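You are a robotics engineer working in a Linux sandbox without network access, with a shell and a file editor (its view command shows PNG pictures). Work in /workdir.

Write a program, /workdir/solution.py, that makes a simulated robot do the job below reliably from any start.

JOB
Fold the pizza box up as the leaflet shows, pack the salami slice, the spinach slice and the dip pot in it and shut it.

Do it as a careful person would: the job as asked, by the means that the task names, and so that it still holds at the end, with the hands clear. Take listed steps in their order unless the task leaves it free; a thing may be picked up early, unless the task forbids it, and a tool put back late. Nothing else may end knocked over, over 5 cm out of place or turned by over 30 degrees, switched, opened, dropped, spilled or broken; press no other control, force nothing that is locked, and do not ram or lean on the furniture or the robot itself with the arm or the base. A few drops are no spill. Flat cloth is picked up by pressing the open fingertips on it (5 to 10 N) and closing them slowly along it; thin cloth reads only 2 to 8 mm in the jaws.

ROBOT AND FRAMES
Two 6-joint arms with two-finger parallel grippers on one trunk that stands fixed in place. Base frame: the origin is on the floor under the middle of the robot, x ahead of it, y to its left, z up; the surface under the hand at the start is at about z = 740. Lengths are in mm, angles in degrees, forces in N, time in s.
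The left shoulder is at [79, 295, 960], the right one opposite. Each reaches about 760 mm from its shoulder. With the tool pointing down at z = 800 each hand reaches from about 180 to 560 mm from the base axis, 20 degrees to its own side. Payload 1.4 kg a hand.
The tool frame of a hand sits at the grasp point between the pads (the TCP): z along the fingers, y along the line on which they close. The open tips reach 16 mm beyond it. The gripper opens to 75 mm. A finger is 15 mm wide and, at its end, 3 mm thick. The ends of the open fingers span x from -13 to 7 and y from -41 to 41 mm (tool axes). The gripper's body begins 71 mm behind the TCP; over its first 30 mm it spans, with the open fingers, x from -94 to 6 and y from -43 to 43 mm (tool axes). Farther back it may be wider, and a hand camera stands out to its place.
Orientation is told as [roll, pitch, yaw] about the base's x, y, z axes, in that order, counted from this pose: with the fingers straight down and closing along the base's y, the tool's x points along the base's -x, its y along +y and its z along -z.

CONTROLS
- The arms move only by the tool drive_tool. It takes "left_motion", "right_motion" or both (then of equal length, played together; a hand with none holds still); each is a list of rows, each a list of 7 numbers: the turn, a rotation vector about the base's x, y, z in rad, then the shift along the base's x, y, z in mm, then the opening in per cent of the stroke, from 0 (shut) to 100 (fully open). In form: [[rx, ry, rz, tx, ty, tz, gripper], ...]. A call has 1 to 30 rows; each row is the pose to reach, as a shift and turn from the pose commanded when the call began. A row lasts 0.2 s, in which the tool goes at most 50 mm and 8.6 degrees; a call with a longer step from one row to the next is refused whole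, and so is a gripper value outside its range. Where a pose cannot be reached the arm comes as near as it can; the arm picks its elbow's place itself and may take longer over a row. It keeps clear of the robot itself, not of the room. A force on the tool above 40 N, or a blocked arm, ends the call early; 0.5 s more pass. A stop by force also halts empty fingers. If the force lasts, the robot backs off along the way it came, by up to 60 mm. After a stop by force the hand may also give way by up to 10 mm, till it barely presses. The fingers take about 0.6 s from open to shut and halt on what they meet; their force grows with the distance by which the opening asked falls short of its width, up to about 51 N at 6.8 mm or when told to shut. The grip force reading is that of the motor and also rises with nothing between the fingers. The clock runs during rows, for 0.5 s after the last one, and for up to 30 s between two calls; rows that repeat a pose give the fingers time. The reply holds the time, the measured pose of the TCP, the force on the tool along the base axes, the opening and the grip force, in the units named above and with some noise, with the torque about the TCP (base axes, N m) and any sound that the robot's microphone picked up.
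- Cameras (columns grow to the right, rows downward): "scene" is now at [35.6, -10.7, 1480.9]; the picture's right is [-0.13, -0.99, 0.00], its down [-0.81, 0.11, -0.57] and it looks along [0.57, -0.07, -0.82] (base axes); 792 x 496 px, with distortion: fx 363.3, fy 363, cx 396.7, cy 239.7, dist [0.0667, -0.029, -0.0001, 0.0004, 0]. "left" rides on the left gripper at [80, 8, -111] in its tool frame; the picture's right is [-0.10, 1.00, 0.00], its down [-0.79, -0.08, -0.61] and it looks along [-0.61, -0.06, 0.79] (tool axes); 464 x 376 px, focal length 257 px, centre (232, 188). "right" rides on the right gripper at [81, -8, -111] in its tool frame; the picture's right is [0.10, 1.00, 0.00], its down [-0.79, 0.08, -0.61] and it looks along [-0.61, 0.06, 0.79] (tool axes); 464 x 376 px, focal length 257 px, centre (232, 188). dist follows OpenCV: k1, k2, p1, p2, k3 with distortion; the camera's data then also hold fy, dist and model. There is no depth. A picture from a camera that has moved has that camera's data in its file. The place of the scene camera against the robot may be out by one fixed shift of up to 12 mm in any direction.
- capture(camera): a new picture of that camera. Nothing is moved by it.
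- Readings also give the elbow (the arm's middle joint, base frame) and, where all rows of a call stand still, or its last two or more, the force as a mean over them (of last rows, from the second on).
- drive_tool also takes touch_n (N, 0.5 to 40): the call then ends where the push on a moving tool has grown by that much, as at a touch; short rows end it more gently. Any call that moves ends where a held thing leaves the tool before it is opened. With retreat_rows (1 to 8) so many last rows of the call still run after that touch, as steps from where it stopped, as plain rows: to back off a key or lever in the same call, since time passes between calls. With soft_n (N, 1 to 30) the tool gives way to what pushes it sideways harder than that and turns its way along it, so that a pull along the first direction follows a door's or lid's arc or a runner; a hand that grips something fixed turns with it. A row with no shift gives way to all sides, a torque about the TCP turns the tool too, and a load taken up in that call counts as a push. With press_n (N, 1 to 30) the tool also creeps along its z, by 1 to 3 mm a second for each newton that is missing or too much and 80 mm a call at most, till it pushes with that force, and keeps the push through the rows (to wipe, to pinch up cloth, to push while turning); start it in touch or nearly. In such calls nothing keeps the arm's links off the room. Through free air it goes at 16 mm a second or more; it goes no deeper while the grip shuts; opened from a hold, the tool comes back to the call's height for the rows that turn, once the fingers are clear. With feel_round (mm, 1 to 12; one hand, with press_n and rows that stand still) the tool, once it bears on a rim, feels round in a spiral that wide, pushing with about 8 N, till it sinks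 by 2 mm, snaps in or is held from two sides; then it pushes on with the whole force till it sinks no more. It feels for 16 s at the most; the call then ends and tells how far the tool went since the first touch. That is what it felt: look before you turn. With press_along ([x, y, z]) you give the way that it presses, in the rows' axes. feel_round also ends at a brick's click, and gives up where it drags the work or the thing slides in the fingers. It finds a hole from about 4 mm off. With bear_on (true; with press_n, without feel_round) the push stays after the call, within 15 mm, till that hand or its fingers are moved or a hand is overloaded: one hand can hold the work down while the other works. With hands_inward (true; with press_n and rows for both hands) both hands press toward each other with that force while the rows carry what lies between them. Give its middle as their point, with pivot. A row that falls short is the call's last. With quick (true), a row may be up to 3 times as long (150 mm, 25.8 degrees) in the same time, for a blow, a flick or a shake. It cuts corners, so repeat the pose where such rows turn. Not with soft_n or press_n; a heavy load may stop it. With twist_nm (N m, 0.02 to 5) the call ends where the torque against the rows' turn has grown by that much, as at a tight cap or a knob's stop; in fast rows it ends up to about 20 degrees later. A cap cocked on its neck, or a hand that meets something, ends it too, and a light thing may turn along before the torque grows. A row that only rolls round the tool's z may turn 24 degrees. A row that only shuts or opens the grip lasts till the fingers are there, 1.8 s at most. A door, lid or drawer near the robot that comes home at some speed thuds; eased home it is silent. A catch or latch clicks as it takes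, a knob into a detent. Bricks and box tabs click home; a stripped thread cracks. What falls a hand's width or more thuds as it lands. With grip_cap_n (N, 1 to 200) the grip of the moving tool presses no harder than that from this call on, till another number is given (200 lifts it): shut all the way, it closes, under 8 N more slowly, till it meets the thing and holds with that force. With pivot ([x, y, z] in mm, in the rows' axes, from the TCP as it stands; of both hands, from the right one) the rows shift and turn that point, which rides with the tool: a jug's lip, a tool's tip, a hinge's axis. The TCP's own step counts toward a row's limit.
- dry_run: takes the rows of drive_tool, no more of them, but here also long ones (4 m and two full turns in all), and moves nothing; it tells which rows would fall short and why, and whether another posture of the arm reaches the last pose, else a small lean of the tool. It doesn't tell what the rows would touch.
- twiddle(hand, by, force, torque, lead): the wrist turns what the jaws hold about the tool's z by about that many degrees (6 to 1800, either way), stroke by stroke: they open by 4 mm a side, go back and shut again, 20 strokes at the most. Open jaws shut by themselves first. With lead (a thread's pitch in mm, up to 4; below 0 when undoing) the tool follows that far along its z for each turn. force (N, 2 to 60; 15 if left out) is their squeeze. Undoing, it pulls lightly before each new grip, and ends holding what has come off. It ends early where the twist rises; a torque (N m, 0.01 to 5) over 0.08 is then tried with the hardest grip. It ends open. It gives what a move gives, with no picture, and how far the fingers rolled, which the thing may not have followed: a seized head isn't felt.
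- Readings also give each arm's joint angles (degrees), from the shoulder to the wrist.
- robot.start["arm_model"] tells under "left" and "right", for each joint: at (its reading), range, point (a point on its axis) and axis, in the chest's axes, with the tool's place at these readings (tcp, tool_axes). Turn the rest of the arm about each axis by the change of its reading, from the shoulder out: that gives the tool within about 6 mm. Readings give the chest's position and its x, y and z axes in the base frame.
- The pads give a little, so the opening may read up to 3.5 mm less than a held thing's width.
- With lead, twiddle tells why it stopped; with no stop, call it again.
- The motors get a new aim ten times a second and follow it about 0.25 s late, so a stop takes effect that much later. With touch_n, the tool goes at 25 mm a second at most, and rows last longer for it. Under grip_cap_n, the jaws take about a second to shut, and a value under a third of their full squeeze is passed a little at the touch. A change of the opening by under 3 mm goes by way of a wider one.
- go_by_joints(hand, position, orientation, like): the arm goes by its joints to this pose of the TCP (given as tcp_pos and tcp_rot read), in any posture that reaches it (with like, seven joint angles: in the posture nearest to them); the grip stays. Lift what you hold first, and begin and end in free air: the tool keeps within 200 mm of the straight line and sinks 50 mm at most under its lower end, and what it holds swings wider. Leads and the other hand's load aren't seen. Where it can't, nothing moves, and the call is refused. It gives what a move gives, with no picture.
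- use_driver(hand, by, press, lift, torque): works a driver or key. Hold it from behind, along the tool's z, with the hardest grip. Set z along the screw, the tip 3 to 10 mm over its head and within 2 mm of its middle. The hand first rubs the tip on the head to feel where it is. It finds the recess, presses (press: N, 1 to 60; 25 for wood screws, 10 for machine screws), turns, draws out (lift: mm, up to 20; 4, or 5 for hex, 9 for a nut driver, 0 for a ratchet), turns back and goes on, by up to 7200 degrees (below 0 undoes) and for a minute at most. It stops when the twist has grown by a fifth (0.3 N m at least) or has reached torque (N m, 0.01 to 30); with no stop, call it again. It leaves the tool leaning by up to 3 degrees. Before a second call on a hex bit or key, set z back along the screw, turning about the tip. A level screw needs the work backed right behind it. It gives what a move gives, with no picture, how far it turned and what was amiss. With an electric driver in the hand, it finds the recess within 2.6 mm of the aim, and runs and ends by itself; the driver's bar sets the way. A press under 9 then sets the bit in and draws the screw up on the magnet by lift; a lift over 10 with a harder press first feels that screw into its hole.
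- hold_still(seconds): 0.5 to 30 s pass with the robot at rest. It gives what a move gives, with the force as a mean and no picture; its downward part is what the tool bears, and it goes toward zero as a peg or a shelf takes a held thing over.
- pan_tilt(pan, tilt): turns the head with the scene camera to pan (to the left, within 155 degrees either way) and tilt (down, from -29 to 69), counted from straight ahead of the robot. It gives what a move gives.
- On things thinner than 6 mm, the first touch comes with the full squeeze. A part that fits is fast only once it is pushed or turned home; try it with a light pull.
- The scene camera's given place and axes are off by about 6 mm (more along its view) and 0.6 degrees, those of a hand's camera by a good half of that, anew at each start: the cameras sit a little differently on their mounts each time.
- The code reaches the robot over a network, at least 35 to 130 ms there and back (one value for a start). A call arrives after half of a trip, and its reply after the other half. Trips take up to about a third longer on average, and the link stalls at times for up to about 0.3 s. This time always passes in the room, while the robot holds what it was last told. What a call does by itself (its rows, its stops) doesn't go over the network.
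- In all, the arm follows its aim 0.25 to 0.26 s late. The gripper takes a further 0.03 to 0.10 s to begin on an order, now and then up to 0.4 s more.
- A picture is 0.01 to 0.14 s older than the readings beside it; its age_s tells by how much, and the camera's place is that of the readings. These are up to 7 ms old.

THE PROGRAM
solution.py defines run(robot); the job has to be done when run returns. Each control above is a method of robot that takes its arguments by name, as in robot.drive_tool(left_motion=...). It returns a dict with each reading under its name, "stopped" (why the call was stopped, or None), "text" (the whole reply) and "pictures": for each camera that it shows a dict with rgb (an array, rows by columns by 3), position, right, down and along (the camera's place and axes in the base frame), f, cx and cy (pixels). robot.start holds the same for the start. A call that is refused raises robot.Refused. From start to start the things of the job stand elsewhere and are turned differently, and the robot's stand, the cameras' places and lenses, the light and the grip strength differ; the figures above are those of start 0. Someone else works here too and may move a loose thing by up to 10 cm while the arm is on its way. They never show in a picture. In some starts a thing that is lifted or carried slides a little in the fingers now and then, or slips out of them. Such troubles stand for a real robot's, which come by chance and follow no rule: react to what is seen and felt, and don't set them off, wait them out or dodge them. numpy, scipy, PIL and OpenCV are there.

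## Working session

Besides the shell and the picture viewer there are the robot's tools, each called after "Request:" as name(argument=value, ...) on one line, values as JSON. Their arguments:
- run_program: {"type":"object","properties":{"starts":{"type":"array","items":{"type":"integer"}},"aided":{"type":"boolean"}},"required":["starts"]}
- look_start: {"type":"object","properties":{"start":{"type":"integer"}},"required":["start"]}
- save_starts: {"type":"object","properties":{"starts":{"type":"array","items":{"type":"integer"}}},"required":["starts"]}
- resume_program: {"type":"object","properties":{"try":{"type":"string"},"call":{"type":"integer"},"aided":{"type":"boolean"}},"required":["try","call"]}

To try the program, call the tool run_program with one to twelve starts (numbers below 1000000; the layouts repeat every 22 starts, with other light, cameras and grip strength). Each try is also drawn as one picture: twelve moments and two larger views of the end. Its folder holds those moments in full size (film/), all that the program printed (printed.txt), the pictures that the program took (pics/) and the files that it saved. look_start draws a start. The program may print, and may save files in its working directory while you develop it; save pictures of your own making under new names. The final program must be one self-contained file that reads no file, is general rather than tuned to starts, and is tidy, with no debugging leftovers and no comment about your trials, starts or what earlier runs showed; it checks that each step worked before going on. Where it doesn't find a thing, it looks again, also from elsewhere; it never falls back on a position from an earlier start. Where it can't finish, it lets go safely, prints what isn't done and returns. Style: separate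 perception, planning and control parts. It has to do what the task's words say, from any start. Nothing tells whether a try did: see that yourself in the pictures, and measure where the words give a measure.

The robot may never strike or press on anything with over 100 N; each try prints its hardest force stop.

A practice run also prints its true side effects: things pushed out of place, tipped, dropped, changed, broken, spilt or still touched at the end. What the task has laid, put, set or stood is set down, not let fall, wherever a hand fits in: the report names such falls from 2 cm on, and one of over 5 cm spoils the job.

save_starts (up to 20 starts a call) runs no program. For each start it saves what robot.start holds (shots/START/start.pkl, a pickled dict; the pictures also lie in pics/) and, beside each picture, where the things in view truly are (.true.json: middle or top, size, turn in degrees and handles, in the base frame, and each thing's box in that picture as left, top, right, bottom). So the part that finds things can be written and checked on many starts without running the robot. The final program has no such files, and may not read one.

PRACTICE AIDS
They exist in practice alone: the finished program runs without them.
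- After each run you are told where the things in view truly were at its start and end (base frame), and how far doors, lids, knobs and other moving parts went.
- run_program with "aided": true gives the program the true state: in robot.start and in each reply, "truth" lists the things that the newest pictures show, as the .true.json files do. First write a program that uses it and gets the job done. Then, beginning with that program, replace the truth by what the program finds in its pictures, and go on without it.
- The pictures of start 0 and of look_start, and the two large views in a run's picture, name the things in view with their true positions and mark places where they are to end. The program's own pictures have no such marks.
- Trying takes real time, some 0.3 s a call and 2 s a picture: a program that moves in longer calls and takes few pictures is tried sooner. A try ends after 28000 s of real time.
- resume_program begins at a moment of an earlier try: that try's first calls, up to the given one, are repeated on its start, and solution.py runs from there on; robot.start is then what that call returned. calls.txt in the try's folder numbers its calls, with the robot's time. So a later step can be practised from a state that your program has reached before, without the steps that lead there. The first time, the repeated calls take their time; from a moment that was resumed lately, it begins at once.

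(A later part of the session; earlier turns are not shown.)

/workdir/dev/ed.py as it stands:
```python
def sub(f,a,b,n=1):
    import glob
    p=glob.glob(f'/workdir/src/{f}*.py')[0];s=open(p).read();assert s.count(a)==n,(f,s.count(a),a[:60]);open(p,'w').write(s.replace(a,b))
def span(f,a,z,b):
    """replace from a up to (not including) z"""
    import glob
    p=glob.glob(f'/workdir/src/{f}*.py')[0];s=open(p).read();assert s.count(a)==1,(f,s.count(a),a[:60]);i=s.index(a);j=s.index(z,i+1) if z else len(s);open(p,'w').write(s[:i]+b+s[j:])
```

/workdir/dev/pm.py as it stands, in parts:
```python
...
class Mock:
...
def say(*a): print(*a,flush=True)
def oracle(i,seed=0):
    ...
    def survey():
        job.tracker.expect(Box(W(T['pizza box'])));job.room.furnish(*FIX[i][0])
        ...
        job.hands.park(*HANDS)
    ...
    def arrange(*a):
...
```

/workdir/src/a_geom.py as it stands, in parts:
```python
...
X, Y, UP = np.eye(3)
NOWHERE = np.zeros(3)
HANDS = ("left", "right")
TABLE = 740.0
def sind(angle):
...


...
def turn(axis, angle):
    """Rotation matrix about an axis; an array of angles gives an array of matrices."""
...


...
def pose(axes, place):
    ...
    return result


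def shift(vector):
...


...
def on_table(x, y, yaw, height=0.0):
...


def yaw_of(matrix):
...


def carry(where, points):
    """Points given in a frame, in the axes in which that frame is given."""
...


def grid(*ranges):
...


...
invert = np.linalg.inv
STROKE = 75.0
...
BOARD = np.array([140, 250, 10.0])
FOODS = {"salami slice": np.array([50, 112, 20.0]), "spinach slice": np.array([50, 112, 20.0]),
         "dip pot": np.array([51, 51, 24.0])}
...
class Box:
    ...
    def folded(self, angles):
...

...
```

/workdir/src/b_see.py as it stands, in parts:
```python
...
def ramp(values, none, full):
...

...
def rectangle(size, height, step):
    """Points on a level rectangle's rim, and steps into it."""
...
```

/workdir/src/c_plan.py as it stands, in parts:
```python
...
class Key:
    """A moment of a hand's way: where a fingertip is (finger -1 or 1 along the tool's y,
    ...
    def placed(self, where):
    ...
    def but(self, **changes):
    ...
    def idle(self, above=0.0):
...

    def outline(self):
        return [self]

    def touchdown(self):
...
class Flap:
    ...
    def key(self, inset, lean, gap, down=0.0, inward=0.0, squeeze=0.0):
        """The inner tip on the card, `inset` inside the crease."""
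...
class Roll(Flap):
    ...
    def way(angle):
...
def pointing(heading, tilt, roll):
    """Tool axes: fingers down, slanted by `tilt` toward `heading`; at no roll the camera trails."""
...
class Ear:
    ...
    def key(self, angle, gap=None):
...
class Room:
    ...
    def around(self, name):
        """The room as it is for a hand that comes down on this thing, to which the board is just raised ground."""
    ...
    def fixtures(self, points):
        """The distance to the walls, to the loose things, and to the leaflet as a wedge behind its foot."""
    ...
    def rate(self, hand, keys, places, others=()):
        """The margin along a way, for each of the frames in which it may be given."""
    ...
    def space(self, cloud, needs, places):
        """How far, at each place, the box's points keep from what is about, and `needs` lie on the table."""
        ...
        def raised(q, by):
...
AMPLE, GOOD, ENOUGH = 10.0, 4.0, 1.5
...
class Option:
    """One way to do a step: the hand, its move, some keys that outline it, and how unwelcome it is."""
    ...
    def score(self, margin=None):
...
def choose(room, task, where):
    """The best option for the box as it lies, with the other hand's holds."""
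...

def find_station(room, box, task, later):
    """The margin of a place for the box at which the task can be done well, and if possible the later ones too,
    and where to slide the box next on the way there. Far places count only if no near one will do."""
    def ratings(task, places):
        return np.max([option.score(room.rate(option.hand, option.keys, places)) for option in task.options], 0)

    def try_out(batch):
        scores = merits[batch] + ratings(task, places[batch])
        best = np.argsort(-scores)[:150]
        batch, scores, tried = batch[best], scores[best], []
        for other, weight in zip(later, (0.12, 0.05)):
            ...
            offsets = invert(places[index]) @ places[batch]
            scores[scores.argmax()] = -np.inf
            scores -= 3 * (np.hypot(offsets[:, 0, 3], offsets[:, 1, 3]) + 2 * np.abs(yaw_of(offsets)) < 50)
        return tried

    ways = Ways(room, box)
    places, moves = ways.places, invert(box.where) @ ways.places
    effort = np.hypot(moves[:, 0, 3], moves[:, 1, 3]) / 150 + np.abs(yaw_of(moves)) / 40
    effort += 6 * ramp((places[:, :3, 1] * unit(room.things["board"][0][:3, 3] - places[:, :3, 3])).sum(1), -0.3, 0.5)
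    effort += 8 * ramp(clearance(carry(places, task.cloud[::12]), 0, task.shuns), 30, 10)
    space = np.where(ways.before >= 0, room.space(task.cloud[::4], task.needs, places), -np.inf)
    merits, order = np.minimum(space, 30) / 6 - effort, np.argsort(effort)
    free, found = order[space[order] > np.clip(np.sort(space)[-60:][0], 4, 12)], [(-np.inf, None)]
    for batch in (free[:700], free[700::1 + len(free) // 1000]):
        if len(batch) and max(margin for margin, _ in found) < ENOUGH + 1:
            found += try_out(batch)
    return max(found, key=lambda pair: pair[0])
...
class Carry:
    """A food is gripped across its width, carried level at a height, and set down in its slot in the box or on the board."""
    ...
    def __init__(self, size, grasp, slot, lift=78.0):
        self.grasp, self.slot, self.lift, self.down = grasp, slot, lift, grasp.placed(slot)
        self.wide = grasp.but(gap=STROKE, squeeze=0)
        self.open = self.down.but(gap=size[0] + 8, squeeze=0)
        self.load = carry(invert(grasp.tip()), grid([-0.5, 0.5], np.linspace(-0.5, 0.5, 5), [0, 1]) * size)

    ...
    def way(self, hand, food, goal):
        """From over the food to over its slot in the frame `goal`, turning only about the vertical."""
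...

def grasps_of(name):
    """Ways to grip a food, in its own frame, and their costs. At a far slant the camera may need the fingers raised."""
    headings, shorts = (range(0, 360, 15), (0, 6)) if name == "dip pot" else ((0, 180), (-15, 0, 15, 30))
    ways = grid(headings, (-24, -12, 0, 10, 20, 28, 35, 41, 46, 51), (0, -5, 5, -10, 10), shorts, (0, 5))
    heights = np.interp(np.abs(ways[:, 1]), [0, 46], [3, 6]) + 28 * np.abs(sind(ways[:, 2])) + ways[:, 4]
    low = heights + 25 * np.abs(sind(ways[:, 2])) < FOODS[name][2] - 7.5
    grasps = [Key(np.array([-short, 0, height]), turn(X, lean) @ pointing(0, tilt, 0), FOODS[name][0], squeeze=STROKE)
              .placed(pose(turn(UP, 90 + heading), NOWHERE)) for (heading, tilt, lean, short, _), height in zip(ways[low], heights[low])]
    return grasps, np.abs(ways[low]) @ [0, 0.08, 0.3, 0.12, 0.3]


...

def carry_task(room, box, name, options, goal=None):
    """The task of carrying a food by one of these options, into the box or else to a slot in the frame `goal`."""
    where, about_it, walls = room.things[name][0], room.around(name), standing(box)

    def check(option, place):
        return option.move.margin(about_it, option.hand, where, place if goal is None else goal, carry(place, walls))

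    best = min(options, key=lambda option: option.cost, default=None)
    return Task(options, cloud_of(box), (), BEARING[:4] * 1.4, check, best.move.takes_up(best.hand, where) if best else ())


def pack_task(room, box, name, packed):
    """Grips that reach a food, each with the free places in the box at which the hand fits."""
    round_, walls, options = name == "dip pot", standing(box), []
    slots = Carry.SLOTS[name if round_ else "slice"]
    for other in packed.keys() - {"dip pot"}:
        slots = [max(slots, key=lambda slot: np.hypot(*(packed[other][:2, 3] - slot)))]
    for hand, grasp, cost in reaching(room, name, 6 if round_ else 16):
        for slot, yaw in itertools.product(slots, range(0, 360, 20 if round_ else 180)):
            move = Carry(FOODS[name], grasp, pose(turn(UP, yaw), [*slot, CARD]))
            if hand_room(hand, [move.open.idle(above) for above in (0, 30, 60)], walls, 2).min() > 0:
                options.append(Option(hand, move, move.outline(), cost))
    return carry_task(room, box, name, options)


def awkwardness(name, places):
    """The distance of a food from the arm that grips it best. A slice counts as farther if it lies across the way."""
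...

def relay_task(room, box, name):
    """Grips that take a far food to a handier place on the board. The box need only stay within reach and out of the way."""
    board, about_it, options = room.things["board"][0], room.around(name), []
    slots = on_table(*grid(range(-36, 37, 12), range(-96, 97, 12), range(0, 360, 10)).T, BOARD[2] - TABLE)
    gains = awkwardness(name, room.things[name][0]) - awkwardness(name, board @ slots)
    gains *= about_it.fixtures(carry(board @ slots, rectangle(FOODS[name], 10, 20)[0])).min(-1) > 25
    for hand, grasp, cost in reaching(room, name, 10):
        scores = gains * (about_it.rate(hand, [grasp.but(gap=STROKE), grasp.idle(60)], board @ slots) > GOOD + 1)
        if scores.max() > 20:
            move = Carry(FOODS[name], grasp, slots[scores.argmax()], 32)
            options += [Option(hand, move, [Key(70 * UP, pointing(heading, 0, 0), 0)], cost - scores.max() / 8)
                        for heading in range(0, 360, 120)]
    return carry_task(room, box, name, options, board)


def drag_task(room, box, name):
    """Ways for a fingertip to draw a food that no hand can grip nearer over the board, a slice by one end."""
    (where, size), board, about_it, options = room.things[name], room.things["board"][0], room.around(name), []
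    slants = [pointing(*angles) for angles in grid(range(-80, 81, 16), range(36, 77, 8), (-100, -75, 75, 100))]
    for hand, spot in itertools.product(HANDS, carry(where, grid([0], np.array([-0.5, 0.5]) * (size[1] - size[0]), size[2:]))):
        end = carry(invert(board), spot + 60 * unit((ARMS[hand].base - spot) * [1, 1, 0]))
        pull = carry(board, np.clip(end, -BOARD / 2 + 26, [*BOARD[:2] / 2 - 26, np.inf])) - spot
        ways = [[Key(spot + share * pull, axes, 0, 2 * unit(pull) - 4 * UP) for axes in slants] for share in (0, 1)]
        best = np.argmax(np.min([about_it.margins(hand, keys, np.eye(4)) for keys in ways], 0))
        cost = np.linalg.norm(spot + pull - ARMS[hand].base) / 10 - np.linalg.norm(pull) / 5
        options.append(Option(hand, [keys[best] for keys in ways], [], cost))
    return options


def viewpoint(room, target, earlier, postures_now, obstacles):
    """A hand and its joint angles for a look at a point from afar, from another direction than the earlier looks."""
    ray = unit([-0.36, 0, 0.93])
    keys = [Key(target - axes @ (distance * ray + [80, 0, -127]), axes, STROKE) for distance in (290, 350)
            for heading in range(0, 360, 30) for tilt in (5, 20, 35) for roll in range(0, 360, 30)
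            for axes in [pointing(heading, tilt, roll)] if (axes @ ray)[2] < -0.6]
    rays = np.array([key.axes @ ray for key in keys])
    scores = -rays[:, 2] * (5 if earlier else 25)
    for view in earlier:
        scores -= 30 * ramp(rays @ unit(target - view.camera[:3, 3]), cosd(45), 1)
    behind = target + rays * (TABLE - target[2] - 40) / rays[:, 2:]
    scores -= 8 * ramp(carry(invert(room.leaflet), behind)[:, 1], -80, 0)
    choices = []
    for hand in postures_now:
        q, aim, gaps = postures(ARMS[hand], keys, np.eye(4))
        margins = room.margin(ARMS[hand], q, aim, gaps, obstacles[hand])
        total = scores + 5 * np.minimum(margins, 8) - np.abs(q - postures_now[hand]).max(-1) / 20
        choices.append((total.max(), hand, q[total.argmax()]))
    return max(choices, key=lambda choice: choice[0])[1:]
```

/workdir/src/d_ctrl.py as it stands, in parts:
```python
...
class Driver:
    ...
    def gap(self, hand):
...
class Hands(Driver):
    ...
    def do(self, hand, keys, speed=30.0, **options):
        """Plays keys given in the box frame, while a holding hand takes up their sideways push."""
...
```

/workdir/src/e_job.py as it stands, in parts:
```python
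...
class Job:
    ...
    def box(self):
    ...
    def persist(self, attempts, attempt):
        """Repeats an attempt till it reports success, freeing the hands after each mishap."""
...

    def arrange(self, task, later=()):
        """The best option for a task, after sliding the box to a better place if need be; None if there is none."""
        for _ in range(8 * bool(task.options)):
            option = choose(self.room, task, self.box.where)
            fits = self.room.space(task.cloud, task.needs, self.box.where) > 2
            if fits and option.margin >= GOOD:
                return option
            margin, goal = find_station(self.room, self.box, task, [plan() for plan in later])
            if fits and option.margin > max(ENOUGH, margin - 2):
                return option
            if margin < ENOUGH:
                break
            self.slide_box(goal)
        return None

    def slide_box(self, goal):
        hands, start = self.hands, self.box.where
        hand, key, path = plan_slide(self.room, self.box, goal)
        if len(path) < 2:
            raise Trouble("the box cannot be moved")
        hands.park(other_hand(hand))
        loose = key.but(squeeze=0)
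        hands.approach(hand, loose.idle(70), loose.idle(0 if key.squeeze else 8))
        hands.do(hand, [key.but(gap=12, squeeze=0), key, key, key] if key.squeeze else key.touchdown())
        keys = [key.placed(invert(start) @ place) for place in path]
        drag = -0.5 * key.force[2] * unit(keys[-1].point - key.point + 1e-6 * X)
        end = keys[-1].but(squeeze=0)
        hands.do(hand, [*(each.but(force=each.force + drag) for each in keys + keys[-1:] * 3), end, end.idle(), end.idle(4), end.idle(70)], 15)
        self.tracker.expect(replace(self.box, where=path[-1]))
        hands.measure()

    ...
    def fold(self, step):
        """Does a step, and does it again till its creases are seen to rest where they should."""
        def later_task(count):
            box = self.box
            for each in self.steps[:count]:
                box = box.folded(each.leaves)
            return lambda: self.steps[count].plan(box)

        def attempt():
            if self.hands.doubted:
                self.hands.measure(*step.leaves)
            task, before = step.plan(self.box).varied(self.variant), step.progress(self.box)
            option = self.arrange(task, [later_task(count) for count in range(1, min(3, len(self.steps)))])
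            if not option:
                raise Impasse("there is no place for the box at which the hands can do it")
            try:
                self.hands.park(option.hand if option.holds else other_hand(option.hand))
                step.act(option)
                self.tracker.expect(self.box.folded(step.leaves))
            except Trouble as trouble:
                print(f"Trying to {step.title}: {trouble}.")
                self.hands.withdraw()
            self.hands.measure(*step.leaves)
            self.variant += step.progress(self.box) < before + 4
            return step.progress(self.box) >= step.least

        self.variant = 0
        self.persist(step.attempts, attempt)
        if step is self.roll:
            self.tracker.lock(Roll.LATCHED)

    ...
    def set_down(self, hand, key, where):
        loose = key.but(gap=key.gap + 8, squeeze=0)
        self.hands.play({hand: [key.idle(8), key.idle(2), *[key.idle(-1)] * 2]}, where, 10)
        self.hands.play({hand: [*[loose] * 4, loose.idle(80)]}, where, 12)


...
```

Request:
run_program(starts=[0,12], aided=true)

```text
start 0: the program ran to its end; ended at 2344 s after 402 calls; force stops 0; side effects: none; picture: runs/095_start0/film.png
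truly, at the start (base frame, mm): pizza box middle [328.0, 199.0, 741.0], turned 45.0 degrees; salami slice middle [583.0, -88.0, 760.0], turned -50.0 degrees; pizza box inside top [327.0, 200.0, 743.0], turned 45.0 degrees; spinach slice middle [655.0, -33.0, 760.0], turned -56.0 degrees; dip pot middle [722.0, 24.0, 762.0], turned -43.0 degrees; pizza box right side middle [411.0, 281.0, 741.0], turned to 0.0 degrees (shut 90.0, open 0.0); pizza box back wall middle [243.0, 285.0, 741.0], turned to -0.0 degrees (shut 90.0, open 0.0); pizza box left side middle [246.0, 117.0, 741.0], turned to 0.0 degrees (shut 90.0, open 0.0); pizza box front wall middle [414.0, 113.0, 741.0], turned to -0.0 degrees (shut 90.0, open 0.0); pizza box right back ear middle [325.0, 367.0, 741.0], turned to 0.0 degrees (shut 90.0, open 0.0); pizza box left front ear middle [333.0, 31.0, 741.0], turned to -0.0 degrees (shut 90.0, open 0.0); pizza box left back ear middle [161.0, 203.0, 741.0], turned to 0.0 degrees (shut 90.0, open 0.0); pizza box wall top middle [434.0, 94.0, 741.0], turned to -0.0 degrees (shut 90.0, open 0.0); pizza box right front ear middle [497.0, 194.0, 741.0], turned to -0.0 degrees (shut 90.0, open 0.0); pizza box inner wall middle [453.0, 74.0, 741.0], turned to 0.0 degrees (shut 90.0, open 0.0); pizza box leaflet middle [551.0, 371.0, 873.0], turned -45.0 degrees
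truly, at the end (base frame, mm): pizza box middle [328.0, 199.0, 741.0], turned 45.0 degrees; salami slice middle [583.0, -88.0, 760.0], turned -50.0 degrees; pizza box inside top [327.0, 200.0, 743.0], turned 45.0 degrees; spinach slice middle [655.0, -33.0, 760.0], turned -56.0 degrees; dip pot middle [722.0, 24.0, 762.0], turned -43.0 degrees; pizza box back wall middle [243.0, 285.0, 741.0], turned to -0.0 degrees (shut 90.0, open 0.0); pizza box right back ear middle [325.0, 367.0, 741.0], turned to 0.0 degrees (shut 90.0, open 0.0); pizza box right side middle [411.0, 281.0, 741.0], turned to 0.0 degrees (shut 90.0, open 0.0); pizza box lid middle [161.0, 367.0, 741.0], turned to 0.0 degrees (shut 90.0, open 0.0); pizza box right lid wing middle [234.0, 445.0, 741.0], turned to 0.0 degrees (shut 90.0, open 0.0); pizza box leaflet middle [551.0, 371.0, 873.0], turned -45.0 degrees; pizza box left back ear middle [161.0, 203.0, 741.0], turned to 0.0 degrees (shut 90.0, open 0.0); pizza box left side middle [246.0, 117.0, 741.0], turned to 0.0 degrees (shut 90.0, open 0.0); pizza box left lid wing middle [83.0, 295.0, 741.0], turned to 0.0 degrees (shut 90.0, open 0.0); pizza box front wall middle [414.0, 113.0, 741.0], turned to -0.0 degrees (shut 90.0, open 0.0); pizza box right front ear middle [497.0, 194.0, 741.0], turned to -0.0 degrees (shut 90.0, open 0.0)
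truly, parts that move: pizza box right side turns from 90 (shut) to 0 (open) degrees: 0 at the start, 0 to 0 on the way, 0 at the end; pizza box back wall turns from 90 (shut) to 0 (open) degrees: -0 at the start, -0 to -0 on the way, -0 at the end; pizza box left side turns from 90 (shut) to 0 (open) degrees: 0 at the start, 0 to 0 on the way, 0 at the end; pizza box front wall turns from 90 (shut) to 0 (open) degrees: -0 at the start, -0 to -0 on the way, -0 at the end; pizza box right back ear turns from 90 (shut) to 0 (open) degrees: 0 at the start, 0 to 0 on the way, 0 at the end; pizza box left front ear turns from 90 (shut) to 0 (open) degrees: -0 at the start, -0 to -0 on the way, -0 at the end; pizza box left back ear turns from 90 (shut) to 0 (open) degrees: 0 at the start, 0 to 0 on the way, 0 at the end; pizza box wall top turns from 90 (shut) to 0 (open) degrees: -0 at the start, -0 to -0 on the way, -0 at the end
Not done: fold the right lid wing, and what comes after it (the box cannot be made out).

start 12: the program ran to its end; ended at 2421 s after 399 calls; force stops 0; side effects: none; picture: runs/095_start12/film.png
truly, at the start (base frame, mm): pizza box middle [349.0, 164.0, 741.0], turned 65.0 degrees; salami slice middle [712.0, -8.0, 760.0], turned 137.0 degrees; pizza box inside top [348.0, 165.0, 743.0], turned 65.0 degrees; spinach slice middle [648.0, -70.0, 760.0], turned 131.0 degrees; dip pot middle [588.0, -135.0, 762.0], turned 144.0 degrees; pizza box back wall middle [239.0, 215.0, 741.0], turned to -0.0 degrees (shut 90.0, open 0.0); pizza box left side middle [301.0, 59.0, 741.0], turned to 0.0 degrees (shut 90.0, open 0.0); pizza box left back ear middle [191.0, 110.0, 741.0], turned to 0.0 degrees (shut 90.0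, open 0.0); pizza box left front ear middle [412.0, 7.0, 741.0], turned to -0.0 degrees (shut 90.0, open 0.0); pizza box right side middle [398.0, 270.0, 741.0], turned to 0.0 degrees (shut 90.0, open 0.0); pizza box right back ear middle [288.0, 320.0, 741.0], turned to 0.0 degrees (shut 90.0, open 0.0); pizza box front wall middle [459.0, 113.0, 741.0], turned to -0.0 degrees (shut 90.0, open 0.0); pizza box lid middle [134.0, 264.0, 741.0], turned to 0.0 degrees (shut 90.0, open 0.0); pizza box left lid wing middle [86.0, 169.0, 741.0], turned to 0.0 degrees (shut 90.0, open 0.0); pizza box wall top middle [485.0, 102.0, 741.0], turned to -0.0 degrees (shut 90.0, open 0.0); pizza box right front ear middle [509.0, 218.0, 741.0], turned to -0.0 degrees (shut 90.0, open 0.0)
truly, at the end (base frame, mm): pizza box middle [349.0, 164.0, 741.0], turned 65.0 degrees; salami slice middle [712.0, -8.0, 760.0], turned 137.0 degrees; pizza box inside top [348.0, 165.0, 743.0], turned 65.0 degrees; spinach slice middle [648.0, -70.0, 760.0], turned 131.0 degrees; dip pot middle [588.0, -135.0, 762.0], turned 144.0 degrees; pizza box right back ear middle [288.0, 320.0, 741.0], turned to 0.0 degrees (shut 90.0, open 0.0); pizza box back wall middle [239.0, 215.0, 741.0], turned to -0.0 degrees (shut 90.0, open 0.0); pizza box right side middle [398.0, 270.0, 741.0], turned to 0.0 degrees (shut 90.0, open 0.0); pizza box right lid wing middle [176.0, 361.0, 741.0], turned to 0.0 degrees (shut 90.0, open 0.0); pizza box leaflet middle [517.0, 444.0, 873.0], turned -41.0 degrees; pizza box lid middle [134.0, 264.0, 741.0], turned to 0.0 degrees (shut 90.0, open 0.0); pizza box left back ear middle [191.0, 110.0, 741.0], turned to 0.0 degrees (shut 90.0, open 0.0); pizza box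 right front ear middle [509.0, 218.0, 741.0], turned to -0.0 degrees (shut 90.0, open 0.0); pizza box left lid wing middle [86.0, 169.0, 741.0], turned to 0.0 degrees (shut 90.0, open 0.0); pizza box left side middle [301.0, 59.0, 741.0], turned to 0.0 degrees (shut 90.0, open 0.0); pizza box front wall middle [459.0, 113.0, 741.0], turned to -0.0 degrees (shut 90.0, open 0.0)
truly, parts that move: pizza box back wall turns from 90 (shut) to 0 (open) degrees: -0 at the start, -0 to -0 on the way, -0 at the end; pizza box left side turns from 90 (shut) to 0 (open) degrees: 0 at the start, 0 to 0 on the way, 0 at the end; pizza box left back ear turns from 90 (shut) to 0 (open) degrees: 0 at the start, 0 to 0 on the way, 0 at the end; pizza box left front ear turns from 90 (shut) to 0 (open) degrees: -0 at the start, -0 to -0 on the way, -0 at the end; pizza box right side turns from 90 (shut) to 0 (open) degrees: 0 at the start, 0 to 0 on the way, 0 at the end; pizza box right back ear turns from 90 (shut) to 0 (open) degrees: 0 at the start, 0 to 0 on the way, 0 at the end; pizza box front wall turns from 90 (shut) to 0 (open) degrees: -0 at the start, -0 to -0 on the way, -0 at the end; pizza box lid turns from 90 (shut) to 0 (open) degrees: 0 at the start, 0 to 0 on the way, 0 at the end
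Not done: fold the right lid wing, and what comes after it (the box cannot be made out).
```

```bash
cd /workdir/dev; sed -i "s/a\['x'\]+'.py'/a['x'].removesuffix('.py')+'.py'/" mk; ./mk x=dr && tail -3 ../solution.py | cut -c1-100
```

```text
STATE=None
STOP=None
MAXN=9999
```

Request:
run_program(starts=[0,12], aided=true)

```text
start 0: the program ran to its end; ended at 157 s after 58 calls; force stops 0; side effects: none; picture: runs/096_start0/film.png
truly, at the start (base frame, mm): pizza box middle [328.0, 199.0, 741.0], turned 45.0 degrees; salami slice middle [583.0, -88.0, 760.0], turned -50.0 degrees; pizza box inside top [327.0, 200.0, 743.0], turned 45.0 degrees; spinach slice middle [655.0, -33.0, 760.0], turned -56.0 degrees; dip pot middle [722.0, 24.0, 762.0], turned -43.0 degrees; pizza box right side middle [411.0, 281.0, 741.0], turned to 0.0 degrees (shut 90.0, open 0.0); pizza box back wall middle [243.0, 285.0, 741.0], turned to -0.0 degrees (shut 90.0, open 0.0); pizza box left side middle [246.0, 117.0, 741.0], turned to 0.0 degrees (shut 90.0, open 0.0); pizza box front wall middle [414.0, 113.0, 741.0], turned to -0.0 degrees (shut 90.0, open 0.0); pizza box right back ear middle [325.0, 367.0, 741.0], turned to 0.0 degrees (shut 90.0, open 0.0); pizza box left front ear middle [333.0, 31.0, 741.0], turned to -0.0 degrees (shut 90.0, open 0.0); pizza box left back ear middle [161.0, 203.0, 741.0], turned to 0.0 degrees (shut 90.0, open 0.0); pizza box wall top middle [434.0, 94.0, 741.0], turned to -0.0 degrees (shut 90.0, open 0.0); pizza box right front ear middle [497.0, 194.0, 741.0], turned to -0.0 degrees (shut 90.0, open 0.0); pizza box inner wall middle [453.0, 74.0, 741.0], turned to 0.0 degrees (shut 90.0, open 0.0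); pizza box leaflet middle [551.0, 371.0, 873.0], turned -45.0 degrees
truly, at the end (base frame, mm): pizza box middle [328.0, 199.0, 741.0], turned 45.0 degrees; salami slice middle [581.0, -87.0, 760.0], turned -49.0 degrees; pizza box inside top [327.0, 200.0, 743.0], turned 45.0 degrees; spinach slice middle [655.0, -33.0, 760.0], turned -56.0 degrees; dip pot middle [669.0, 44.0, 762.0], turned -43.0 degrees; dark wooden board middle [652.0, -35.0, 745.0], turned -53.0 degrees; pizza box inner wall middle [453.0, 74.0, 741.0], turned to 0.0 degrees (shut 90.0, open 0.0); pizza box right front ear middle [497.0, 194.0, 741.0], turned to -0.0 degrees (shut 90.0, open 0.0); pizza box wall top middle [434.0, 94.0, 741.0], turned to -0.0 degrees (shut 90.0, open 0.0); pizza box front wall middle [414.0, 113.0, 741.0], turned to -0.0 degrees (shut 90.0, open 0.0); pizza box leaflet middle [551.0, 371.0, 873.0], turned -45.0 degrees; pizza box left front ear middle [333.0, 31.0, 741.0], turned to -0.0 degrees (shut 90.0, open 0.0); pizza box left side middle [246.0, 117.0, 741.0], turned to 0.0 degrees (shut 90.0, open 0.0)
truly, parts that move: pizza box right side turns from 90 (shut) to 0 (open) degrees: 0 at the start, 0 to 0 on the way, 0 at the end; pizza box back wall turns from 90 (shut) to 0 (open) degrees: -0 at the start, -0 to -0 on the way, -0 at the end; pizza box left side turns from 90 (shut) to 0 (open) degrees: 0 at the start, 0 to 0 on the way, 0 at the end; pizza box front wall turns from 90 (shut) to 0 (open) degrees: -0 at the start, -0 to -0 on the way, -0 at the end; pizza box right back ear turns from 90 (shut) to 0 (open) degrees: 0 at the start, 0 to 0 on the way, 0 at the end; pizza box left front ear turns from 90 (shut) to 0 (open) degrees: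 -0 at the start, -0 to -0 on the way, -0 at the end; pizza box left back ear turns from 90 (shut) to 0 (open) degrees: 0 at the start, 0 to 0 on the way, 0 at the end; pizza box wall top turns from 90 (shut) to 0 (open) degrees: -0 at the start, -0 to -0 on the way, -0 at the end

start 12: the program ran to its end; ended at 131 s after 51 calls; force stops 0; side effects: none; picture: runs/096_start12/film.png
truly, at the start (base frame, mm): pizza box middle [349.0, 164.0, 741.0], turned 65.0 degrees; salami slice middle [712.0, -8.0, 760.0], turned 137.0 degrees; pizza box inside top [348.0, 165.0, 743.0], turned 65.0 degrees; spinach slice middle [648.0, -70.0, 760.0], turned 131.0 degrees; dip pot middle [588.0, -135.0, 762.0], turned 144.0 degrees; pizza box back wall middle [239.0, 215.0, 741.0], turned to -0.0 degrees (shut 90.0, open 0.0); pizza box left side middle [301.0, 59.0, 741.0], turned to 0.0 degrees (shut 90.0, open 0.0); pizza box left back ear middle [191.0, 110.0, 741.0], turned to 0.0 degrees (shut 90.0, open 0.0); pizza box left front ear middle [412.0, 7.0, 741.0], turned to -0.0 degrees (shut 90.0, open 0.0); pizza box right side middle [398.0, 270.0, 741.0], turned to 0.0 degrees (shut 90.0, open 0.0); pizza box right back ear middle [288.0, 320.0, 741.0], turned to 0.0 degrees (shut 90.0, open 0.0); pizza box front wall middle [459.0, 113.0, 741.0], turned to -0.0 degrees (shut 90.0, open 0.0); pizza box lid middle [134.0, 264.0, 741.0], turned to 0.0 degrees (shut 90.0, open 0.0); pizza box left lid wing middle [86.0, 169.0, 741.0], turned to 0.0 degrees (shut 90.0, open 0.0); pizza box wall top middle [485.0, 102.0, 741.0], turned to -0.0 degrees (shut 90.0, open 0.0); pizza box right front ear middle [509.0, 218.0, 741.0], turned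 to -0.0 degrees (shut 90.0, open 0.0)
truly, at the end (base frame, mm): pizza box middle [349.0, 164.0, 741.0], turned 65.0 degrees; salami slice middle [694.0, -1.0, 760.0], turned 138.0 degrees; pizza box inside top [348.0, 165.0, 743.0], turned 65.0 degrees; spinach slice middle [647.0, -71.0, 760.0], turned 131.0 degrees; dip pot middle [559.0, -126.0, 762.0], turned 144.0 degrees; dark wooden board middle [649.0, -69.0, 745.0], turned 134.0 degrees; pizza box inner wall middle [510.0, 90.0, 741.0], turned to 0.0 degrees (shut 90.0, open 0.0); pizza box wall top middle [485.0, 102.0, 741.0], turned to -0.0 degrees (shut 90.0, open 0.0); pizza box front wall middle [459.0, 113.0, 741.0], turned to -0.0 degrees (shut 90.0, open 0.0); pizza box left front ear middle [412.0, 7.0, 741.0], turned to -0.0 degrees (shut 90.0, open 0.0); pizza box right front ear middle [509.0, 218.0, 741.0], turned to -0.0 degrees (shut 90.0, open 0.0); pizza box left side middle [301.0, 59.0, 741.0], turned to 0.0 degrees (shut 90.0, open 0.0); pizza box right side middle [398.0, 270.0, 741.0], turned to 0.0 degrees (shut 90.0, open 0.0); pizza box leaflet middle [517.0, 444.0, 873.0], turned -41.0 degrees
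truly, parts that move: pizza box back wall turns from 90 (shut) to 0 (open) degrees: -0 at the start, -0 to -0 on the way, -0 at the end; pizza box left side turns from 90 (shut) to 0 (open) degrees: 0 at the start, 0 to 0 on the way, 0 at the end; pizza box left back ear turns from 90 (shut) to 0 (open) degrees: 0 at the start, 0 to 0 on the way, 0 at the end; pizza box left front ear turns from 90 (shut) to 0 (open) degrees: -0 at the start, -0 to -0 on the way, -0 at the end; pizza box right side turns from 90 (shut) to 0 (open) degrees: 0 at the start, 0 to 0 on the way, 0 at the end; pizza box right back ear turns from 90 (shut) to 0 (open) degrees: 0 at the start, 0 to 0 on the way, 0 at the end; pizza box front wall turns from 90 (shut) to 0 (open) degrees: -0 at the start, -0 to -0 on the way, -0 at the end; pizza box lid turns from 90 (shut) to 0 (open) degrees: 0 at the start, 0 to 0 on the way, 0 at the end
```

```bash
cd /workdir/dev; W=220 ./lf 96 0 16; W=220 ./lf 96 12 16
```

```text
S 18 l186/189~0 l304/320~3 l274/282~3 l0/0~0 r238/247~0 r238/240~1 r294/301~0 r132/133~0 err 1,-1,-0.1
FIX 566,-357,-44.6 488,304,-44.6 647,-36,-51.0 err 3,4,0.4 -3,-5,2.0
F 18 sal 8 584,-86,40.2 err -2,-1,-179.8
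F 18 spi 8 656,-32,34.2 err -2,-0,-179.8
F 18 dip 8 723,24,-51.0 err -1,1,82.0
F 20 sal 1 585,-86,-140.2 err -3,-0,-0.2
F 22 spi 1 656,-31,-145.8 err -2,-1,0.2
F 25 dip 1 719,20,-51.0 err 5,1,82.0
[('left', np.float64(21.6), np.float64(59.4)), ('left', np.float64(21.5), np.float64(53.0)), ('right', np.float64(21.6), np.float64(52.5)), ('right', np.float64(21.1), np.float64(52.8))]
DRAG salami slice right [565. -62. 770.] [-22.  -2.   0.] tilt 68.0
[('sala', [583.0, -88.0, 760.0], -50.0, 0), ('dark', [653.0, -35.0, 745.0], -53.0, 0)]
[('sala', [584.0, -87.0, 760.0], -50.0, 0), ('dark', [653.0, -35.0, 745.0], -53.0, 0)]
[('sala', [582.0, -87.0, 760.0], -49.0, 0), ('dark', [652.0, -35.0, 745.0], -53.0, 0)]
F 38 sal 1 585,-87,-139.4 err -2,2,-0.4
[('left', np.float64(16.9), np.float64(60.4)), ('left', np.float64(13.9), np.float64(55.7)), ('right', np.float64(-1.2), np.float64(49.9)), ('right', np.float64(-0.7), np.float64(50.9))]
DRAG spinach slice left [673. -57. 770.] [-52.  30.   0.] tilt 52.0
[('spin', [655.0, -33.0, 760.0], -56.0, 0), ('dark', [652.0, -35.0, 745.0], -53.0, 0)]
[('spin', [655.0, -33.0, 760.0], -56.0, 0), ('dark', [652.0, -35.0, 745.0], -53.0, 0)]
[('spin', [655.0, -33.0, 760.0], -56.0, 0), ('dark', [653.0, -35.0, 745.0], -53.0, 0)]
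F 48 spi 1 658,-38,-145.8 err 0,6,0.2
[('left', np.float64(6.3), np.float64(58.0)), ('left', np.float64(6.3), np.float64(58.0)), ('right', np.float64(-1.6), np.float64(57.8)), ('right', np.float64(-1.6), np.float64(57.8))]
DRAG dip pot left [719.  20. 774.] [-51.  18.   0.] tilt 44.0
[('dip ', [722.0, 24.0, 762.0], -43.0, 0), ('dark', [653.0, -35.0, 745.0], -53.0, 0)]
[('dip ', [721.0, 24.0, 762.0], -43.0, 0), ('dark', [653.0, -35.0, 745.0], -53.0, 0)]
[('dip ', [669.0, 44.0, 762.0], -43.0, 0), ('dark', [652.0, -35.0, 745.0], -53.0, 0)]
F 58 dip 1 667,39,-51.0 err 4,2,82.0
S 18 l186/188~0 l340/368~3 l218/263~0 l28/28~1 r206/248~1 r171/215~1 r303/351~1 r158/163~4 err -0,-1,-0.1
FIX 624,-360,-46.2 459,367,-41.4 645,-69,-44.6 err 7,-0,-0.4 3,4,-178.6
F 18 sal 8 714,-10,47.4 err -0,-3,0.4
F 18 spi 8 649,-73,41.0 err -1,-3,0.0
F 18 dip 8 588,-138,-44.6 err -2,-2,-98.6
F 20 sal 1 710,-6,46.2 err 0,3,-0.8
F 22 spi 1 648,-71,-139.0 err -0,-1,-180.0
F 24 dip 1 587,-136,-44.6 err -1,0,-98.6
[('left', np.float64(20.0), np.float64(56.0)), ('left', np.float64(20.0), np.float64(56.0)), ('right', np.float64(18.7), np.float64(50.1)), ('right', np.float64(18.7), np.float64(50.1))]
DRAG dip pot right [ 587. -136.  774.] [-28.  12.   0.] tilt 36.0
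[('dip ', [588.0, -135.0, 762.0], 144.0, 0), ('dark', [650.0, -68.0, 745.0], 134.0, 0)]
[('dip ', [589.0, -136.0, 762.0], 144.0, 0), ('dark', [650.0, -68.0, 745.0], 134.0, 0)]
[('dip ', [560.0, -126.0, 762.0], 144.0, 0), ('dark', [650.0, -68.0, 745.0], 134.0, 0)]
F 32 dip 1 560,-128,-44.6 err -2,-1,-98.6
[('left', np.float64(19.8), np.float64(63.0)), ('left', np.float64(13.3), np.float64(57.2)), ('right', np.float64(4.7), np.float64(47.8)), ('right', np.float64(3.1), np.float64(49.3))]
DRAG spinach slice right [628. -48. 770.] [-51. -28.   0.] tilt 52.0
[('spin', [648.0, -70.0, 760.0], 131.0, 0), ('dark', [650.0, -68.0, 745.0], 134.0, 0)]
[('spin', [648.0, -70.0, 760.0], 131.0, 0), ('dark', [650.0, -68.0, 745.0], 134.0, 0)]
[('spin', [647.0, -71.0, 760.0], 131.0, 0), ('dark', [649.0, -69.0, 745.0], 134.0, 0)]
F 42 spi 1 645,-72,41.4 err -2,0,0.4
[('left', np.float64(5.8), np.float64(59.4)), ('left', np.float64(15.9), np.float64(64.2)), ('right', np.float64(-0.5), np.float64(57.2)), ('right', np.float64(-0.5), np.float64(55.3))]
DRAG salami slice left [733. -27. 770.] [-54.  26.   0.] tilt 68.0
[('sala', [711.0, -8.0, 760.0], 137.0, 0), ('dark', [649.0, -69.0, 745.0], 134.0, 0)]
[('sala', [711.0, -8.0, 760.0], 137.0, 0), ('dark', [649.0, -69.0, 745.0], 134.0, 0)]
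[('sala', [694.0, -1.0, 760.0], 138.0, 0), ('dark', [649.0, -69.0, 745.0], 134.0, 0)]
F 51 sal 1 694,-9,-133.0 err -6,-5,179.0
```

```bash
cd /workdir/dev; cat > /tmp/e.py <<'EOF'
from ed import *
span('c','def drag_task(room, box, name):','def viewpoint(room,','')
sub('c','''    def outline(self):
        return [self]
''','''    def opened(self):
        return self.but(gap=STROKE, squeeze=0) if self.squeeze else self

    def outline(self):
        return [self]
''')
sub('c','self.wide = grasp.but(gap=STROKE, squeeze=0)','self.wide = grasp.opened()')
span('c','def grasps_of(name):','def carry_task','''def grasps_of(name, skews=(0,)):
    """Ways to grip a food, in its own frame, and their costs. At a far slant the camera may need the fingers raised."""
    headings, shorts = (range(0, 360, 15), (0, 6)) if name == "dip pot" else ((0, 180), (-15, 0, 15, 30))
    ways = grid(headings, skews, (-24, -12, 0, 10, 20, 28, 35, 41, 46, 51), (0, -5, 5, -10, 10), shorts, (0, 5))
    heights = np.interp(np.abs(ways[:, 2]), [0, 46], [3, 6]) + 28 * np.abs(sind(ways[:, 3])) + ways[:, 5]
    low = heights + 25 * np.abs(sind(ways[:, 3])) < FOODS[name][2] - 7.5
    grasps = [Key(np.array([-short, 0, height]), turn(UP, skew) @ turn(X, lean) @ pointing(0, tilt, 0),
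                  FOODS[name][0] + 0.4 * abs(skew), squeeze=STROKE).placed(pose(turn(UP, 90 + heading), NOWHERE))
              for (heading, skew, tilt, lean, short, _), height in zip(ways[low], heights[low])]
    return grasps, np.abs(ways[low]) @ [0, 0.3, 0.08, 0.3, 0.12, 0.3]


def touches_of(name):
    """Ways to lay shut fingertips on top of a food, which reach farther than any grip, and their costs."""
    angles = grid(range(0, 360, 15), range(36, 77, 8), (-90, 90))
    return [Key(FOODS[name] * UP, pointing(*each), 0, -4 * UP) for each in angles], 0.08 * angles[:, 1]


def reaching(room, name, grasps, costs, count):
    """The best of these grips by which either hand reaches a food where it lies, with their costs."""
    where, about_it = room.things[name][0], room.around(name)
    for hand in HANDS:
        margins = np.min([about_it.margins(hand, [grasp.opened().idle(above) for grasp in grasps], where) for above in (0, 60)], 0)
        scores = Option(hand, None, [], costs).score(margins)
        for index in np.argsort(-scores)[:count]:
            if margins[index] > ENOUGH:
                yield hand, grasps[index], AMPLE - scores[index]


''')
sub('c','reaching(room, name, 6 if round_ else 16)','reaching(room, name, *grasps_of(name), 6 if round_ else 16)')
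span('c','def relay_task(room, box, name):','def viewpoint','''def relay_task(room, box, name):
    """Ways to take a far food to a handier place on the board: a slice is lifted, even in a skew grip, and the pot
    is drawn along by its lid. The box need only stay within reach and out of the way."""
    (where, size), board, about_it, options = room.things[name], room.things["board"][0], room.around(name), []
    grasps, lift, farthest = (touches_of(name), 0, 85) if name == "dip pot" else (grasps_of(name, (0, -18, 18)), 32, np.inf)
    slots = on_table(*grid(range(-36, 37, 12), range(-96, 97, 12), range(0, 360, 10)).T, BOARD[2] - TABLE)
    moves = invert(where) @ board @ slots
    gains = awkwardness(name, where) - awkwardness(name, board @ slots) - 0.03 * np.abs(yaw_of(moves))
    gains *= about_it.fixtures(carry(board @ slots, rectangle(size, 10, 20)[0])).min(-1) > 20
    gains *= np.linalg.norm(moves[:, :3, 3], axis=1) < farthest
    for hand, grasp, cost in reaching(room, name, *grasps, 10):
        scores = gains * (about_it.rate(hand, [grasp.opened(), grasp.idle(60)], board @ slots) > GOOD + 1)
        if scores.max() > 15:
            move = Carry(size, grasp, slots[scores.argmax()], lift)
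            options += [Option(hand, move, [Key(70 * UP, pointing(heading, 0, 0), 0)], cost - scores.max() / 8)
                        for heading in range(0, 360, 120)]
    return carry_task(room, box, name, options, board)


''')
sub('e','loose = key.but(gap=key.gap + 8, squeeze=0)','loose = key.idle().but(gap=max(key.gap, self.hands.gap(hand)) + 8, squeeze=0)')
# another place after repeated mishaps
sub('c','''def find_station(room, box, task, later):
    """The margin of a place for the box at which the task can be done well, and if possible the later ones too,
    and where to slide the box next on the way there. Far places count only if no near one will do."""''','''def find_station(room, box, task, later, elsewhere=False):
    """The margin of a place for the box at which the task can be done well, and if possible the later ones too,
    and where to slide the box next on the way there. Far places count only if no near one will do."""''')
sub('c','''    effort += 6 * ramp((places''','''    effort += 20 * elsewhere * (effort < 0.6)
    effort += 6 * ramp((places''')
span('e','    def arrange(self, task, later=()):','    def slide_box','''    def arrange(self, task, later=(), elsewhere=False):
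        """The best option for a task, after sliding the box to a better place if need be; None if there is none."""
        if elsewhere:
            margin, goal = find_station(self.room, self.box, task, (), elsewhere)
            if margin > GOOD:
                self.slide_box(goal)
        for _ in range(8 * bool(task.options)):
            option = choose(self.room, task, self.box.where)
            fits = self.room.space(task.cloud, task.needs, self.box.where) > 2
            if fits and option.margin >= GOOD:
                return option
            margin, goal = find_station(self.room, self.box, task, [plan() for plan in later])
            if fits and option.margin > max(ENOUGH, margin - 2):
                return option
            if margin < ENOUGH:
                break
            self.slide_box(goal)
        return None

''')
sub('e','''            option = self.arrange(task, [later_task(count) for count in range(1, min(3, len(self.steps)))])
''','''            elsewhere = len(mishaps) > 1
            if elsewhere:
                mishaps.clear()
            option = self.arrange(task, [later_task(count) for count in range(1, min(3, len(self.steps)))], elsewhere)
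''')
sub('e','''                print(f"Trying to {step.title}: {trouble}.")
''','''                print(f"Trying to {step.title}: {trouble}.")
                mishaps.append(trouble)
''')
sub('e','''        self.variant = 0
        self.persist(step.attempts''','''        self.variant, mishaps = 0, []
        self.persist(step.attempts''')
sub('e','''"""Does a step, and does it again till its creases are seen to rest where they should."""''','''"""Does a step again and again till its creases are seen to rest where they should, after two mishaps elsewhere."""''')
EOF
./py /tmp/e.py; cat > fr.py <<'EOF'
"""food reach mock: packing only"""
from pm import *
for i in map(int,sys.argv[2:]):
    job,m=oracle(i%22,i);job.survey();t0=time.time();r=job.room;away=float(sys.argv[1])
    for n in r.things: r.things[n]=(shift([away,0,0])@r.things[n][0],r.things[n][1])
    b=job.box
    for s in job.steps: b=b.folded(s.leaves)
    o=[];packed={}
    while len(packed)<3:
        n=min(set(FOODS)-set(packed),key=lambda n:awkwardness(n,r.things[n][0]))
        P=pack_task(r,b,n,packed).options;Rl=relay_task(r,b,n).options
        c=min(Rl,key=lambda x:x.cost,default=None)
        o.append('%s a%.0f P%d/%.0f R%d%s'%(n[:3],awkwardness(n,r.things[n][0]),len(P),min([x.cost for x in P],default=99),len(Rl)//3,'' if not c else '/%.0f g%.0f>%.0f'%(c.cost,c.move.grasp.gap,awkwardness(n,r.things['board'][0]@c.move.slot))))
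        packed[n]=shift([43,29,3]) if 'sl' in n else shift([0,-54,3]);r.things.pop(n)
    say(i,' | '.join(o),round(time.time()-t0))
EOF
(./py fr.py 0 $(seq 0 21) > /tmp/f0 & ./py fr.py 20 $(seq 0 21) > /tmp/f1; wait); cat /tmp/f0; grep -E "R0" /tmp/f1
```

```text
0 sal a658 P65/4 R20/-7 g50>544 | spi a708 P10/11 R10/-8 g50>557 | dip a717 P0/99 R20/-4 g0>651 8
1 sal a633 P34/6 R10/-5 g50>544 | spi a690 P14/7 R10/-11 g50>544 | dip a705 P19/11 R10/-6 g0>623 7
2 sal a611 P40/6 R10/-7 g50>512 | spi a674 P19/7 R10/-13 g50>512 | dip a683 P16/4 R10/-7 g0>602 6
3 sal a619 P28/7 R10/1 g50>571 | dip a627 P44/3 R20/-3 g0>580 | spi a637 P16/3 R20/-5 g50>571 6
4 dip a494 P75/0 R20/-1 g0>461 | spi a601 P38/5 R10/-12 g50>462 | sal a692 P5/22 R10/-20 g57>462 9
5 dip a566 P71/2 R20/-1 g0>537 | spi a583 P40/6 R20/0 g50>537 | sal a609 P20/3 R10/-6 g50>537 8
6 sal a594 P50/5 R12/2 g50>562 | dip a662 P51/4 R20/-2 g0>623 | spi a678 P28/4 R20/-16 g50>520 10
7 sal a554 P55/5 R20/-5 g50>470 | spi a611 P21/6 R10/-11 g50>470 | dip a627 P21/3 R20/-6 g0>552 9
8 dip a517 P53/1 R20/0 g0>498 | spi a677 P27/8 R20/-13 g50>505 | sal a710 P10/6 R10/-20 g50>505 9
9 dip a484 P51/0 R20/-1 g0>451 | spi a630 P39/5 R10/-17 g50>451 | sal a727 P0/99 R6/-19 g57>451 9
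10 sal a581 P85/4 R20/-12 g50>450 | dip a638 P46/3 R0 | spi a655 P29/3 R20/-22 g50>449 10
11 dip a510 P53/1 R20/0 g0>489 | spi a701 P27/9 R20/-16 g50>506 | sal a731 P2/10 R6/-18 g50>506 9
12 dip a553 P63/2 R20/-0 g0>526 | spi a706 P21/10 R16/-9 g50>551 | sal a733 P1/12 R5/-12 g50>536 7
13 dip a609 P28/3 R14/-4 g0>557 | spi a690 P30/8 R16/-9 g50>557 | sal a700 P14/6 R19/-5 g57>557 9
14 sal a667 P32/7 R10/-1 g50>603 | dip a672 P23/4 R20/-2 g0>631 | spi a717 P10/8 R20/-5 g50>603 8
15 dip a381 P53/0 R20/-1 g0>350 | spi a536 P40/4 R10/-19 g50>350 | sal a635 P17/3 R10/-32 g50>350 11
16 sal a541 P42/4 R11/-15 g50>390 | dip a589 P39/2 R10/0 g0>569 | spi a626 P24/0 R10/-29 g50>390 9
17 dip a589 P59/2 R20/-2 g0>549 | spi a678 P27/8 R20/-5 g50>562 | sal a679 P14/4 R10/-10 g50>562 6
18 dip a510 P48/0 R20/-2 g0>471 | spi a569 P38/5 R10/-7 g50>471 | sal a641 P18/4 R10/-17 g50>471 8
19 dip a554 P45/2 R11/-4 g0>502 | spi a633 P29/6 R13/-10 g50>503 | sal a687 P23/4 R20/-19 g50>503 8
20 dip a576 P39/2 R20/-3 g0>528 | spi a696 P30/7 R14/-13 g50>528 | sal a719 P3/8 R13/-12 g50>547 6
21 sal a602 P36/6 R20/-3 g50>531 | spi a648 P24/7 R10/-8 g50>531 | dip a672 P19/4 R20/-7 g0>593 6
9 dip a503 P50/0 R20/-1 g0>470 | spi a650 P41/6 R10/-17 g50>470 | sal a747 P0/99 R0 7
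10 sal a598 P81/4 R20/-12 g50>468 | dip a656 P46/4 R0 | spi a672 P16/4 R20/-21 g50>476 10
11 dip a529 P67/2 R20/0 g0>507 | spi a719 P9/11 R20/-14 g57>507 | sal a750 P0/99 R0 6
12 dip a572 P66/2 R20/-1 g0>545 | spi a724 P6/14 R10/-6 g50>554 | sal a752 P0/99 R0 5
20 dip a596 P37/3 R14/-3 g0>547 | spi a714 P17/8 R10/-13 g50>547 | sal a737 P0/99 R0 4
```

```bash
cd /workdir; grep -n "def touches_of\|def opened\|elsewhere\|at_last\|^PARKED\|def dip" src/*.py | cut -c1-150; pgrep -af "python" | head
```

```text
src/b_see.py:317:        """Takes in a close view of a box that may have shifted by a little; false if it is elsewhere."""
src/c_plan.py:35:    def opened(self):
src/c_plan.py:72:    def dip(self, variant):
src/c_plan.py:489:PARKED = np.array([0, -28, 86, 76, 90, 0.0])
src/c_plan.py:615:def best_hold(room, hand, holds, where, others, at_last):
src/c_plan.py:616:    """The best of the other hand's holds, which it leaves with `at_last` about, and its margin.
src/c_plan.py:620:    margins = np.minimum(margins, room.margins(hand, [key.idle(70) for key in stages[0]], where, at_last))
src/c_plan.py:637:                swept, at_last = obstacles_of(balls, arm.radii), obstacles_of(balls[:, -1], arm.radii)
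src/c_plan.py:638:                hold, margin = best_hold(room, other_hand(option.hand), holds, where, np.vstack([swept, lid]), at_last)
src/c_plan.py:673:def find_station(room, box, task, later, elsewhere=False):
src/c_plan.py:698:    effort += 20 * elsewhere * (effort < 0.6)
src/c_plan.py:784:def touches_of(name):
src/e_job.py:159:    def arrange(self, task, later=(), elsewhere=False):
src/e_job.py:161:        if elsewhere:
src/e_job.py:162:            margin, goal = find_station(self.room, self.box, task, (), elsewhere)
src/e_job.py:197:        """Does a step again and again till its creases are seen to rest where they should, after two mishaps elsewhere."""
src/e_job.py:208:            elsewhere = len(mishaps) > 1
src/e_job.py:209:            if elsewhere:
src/e_job.py:211:            option = self.arrange(task, [later_task(count) for count in range(1, min(3, len(self.steps)))], elsewhere)
```

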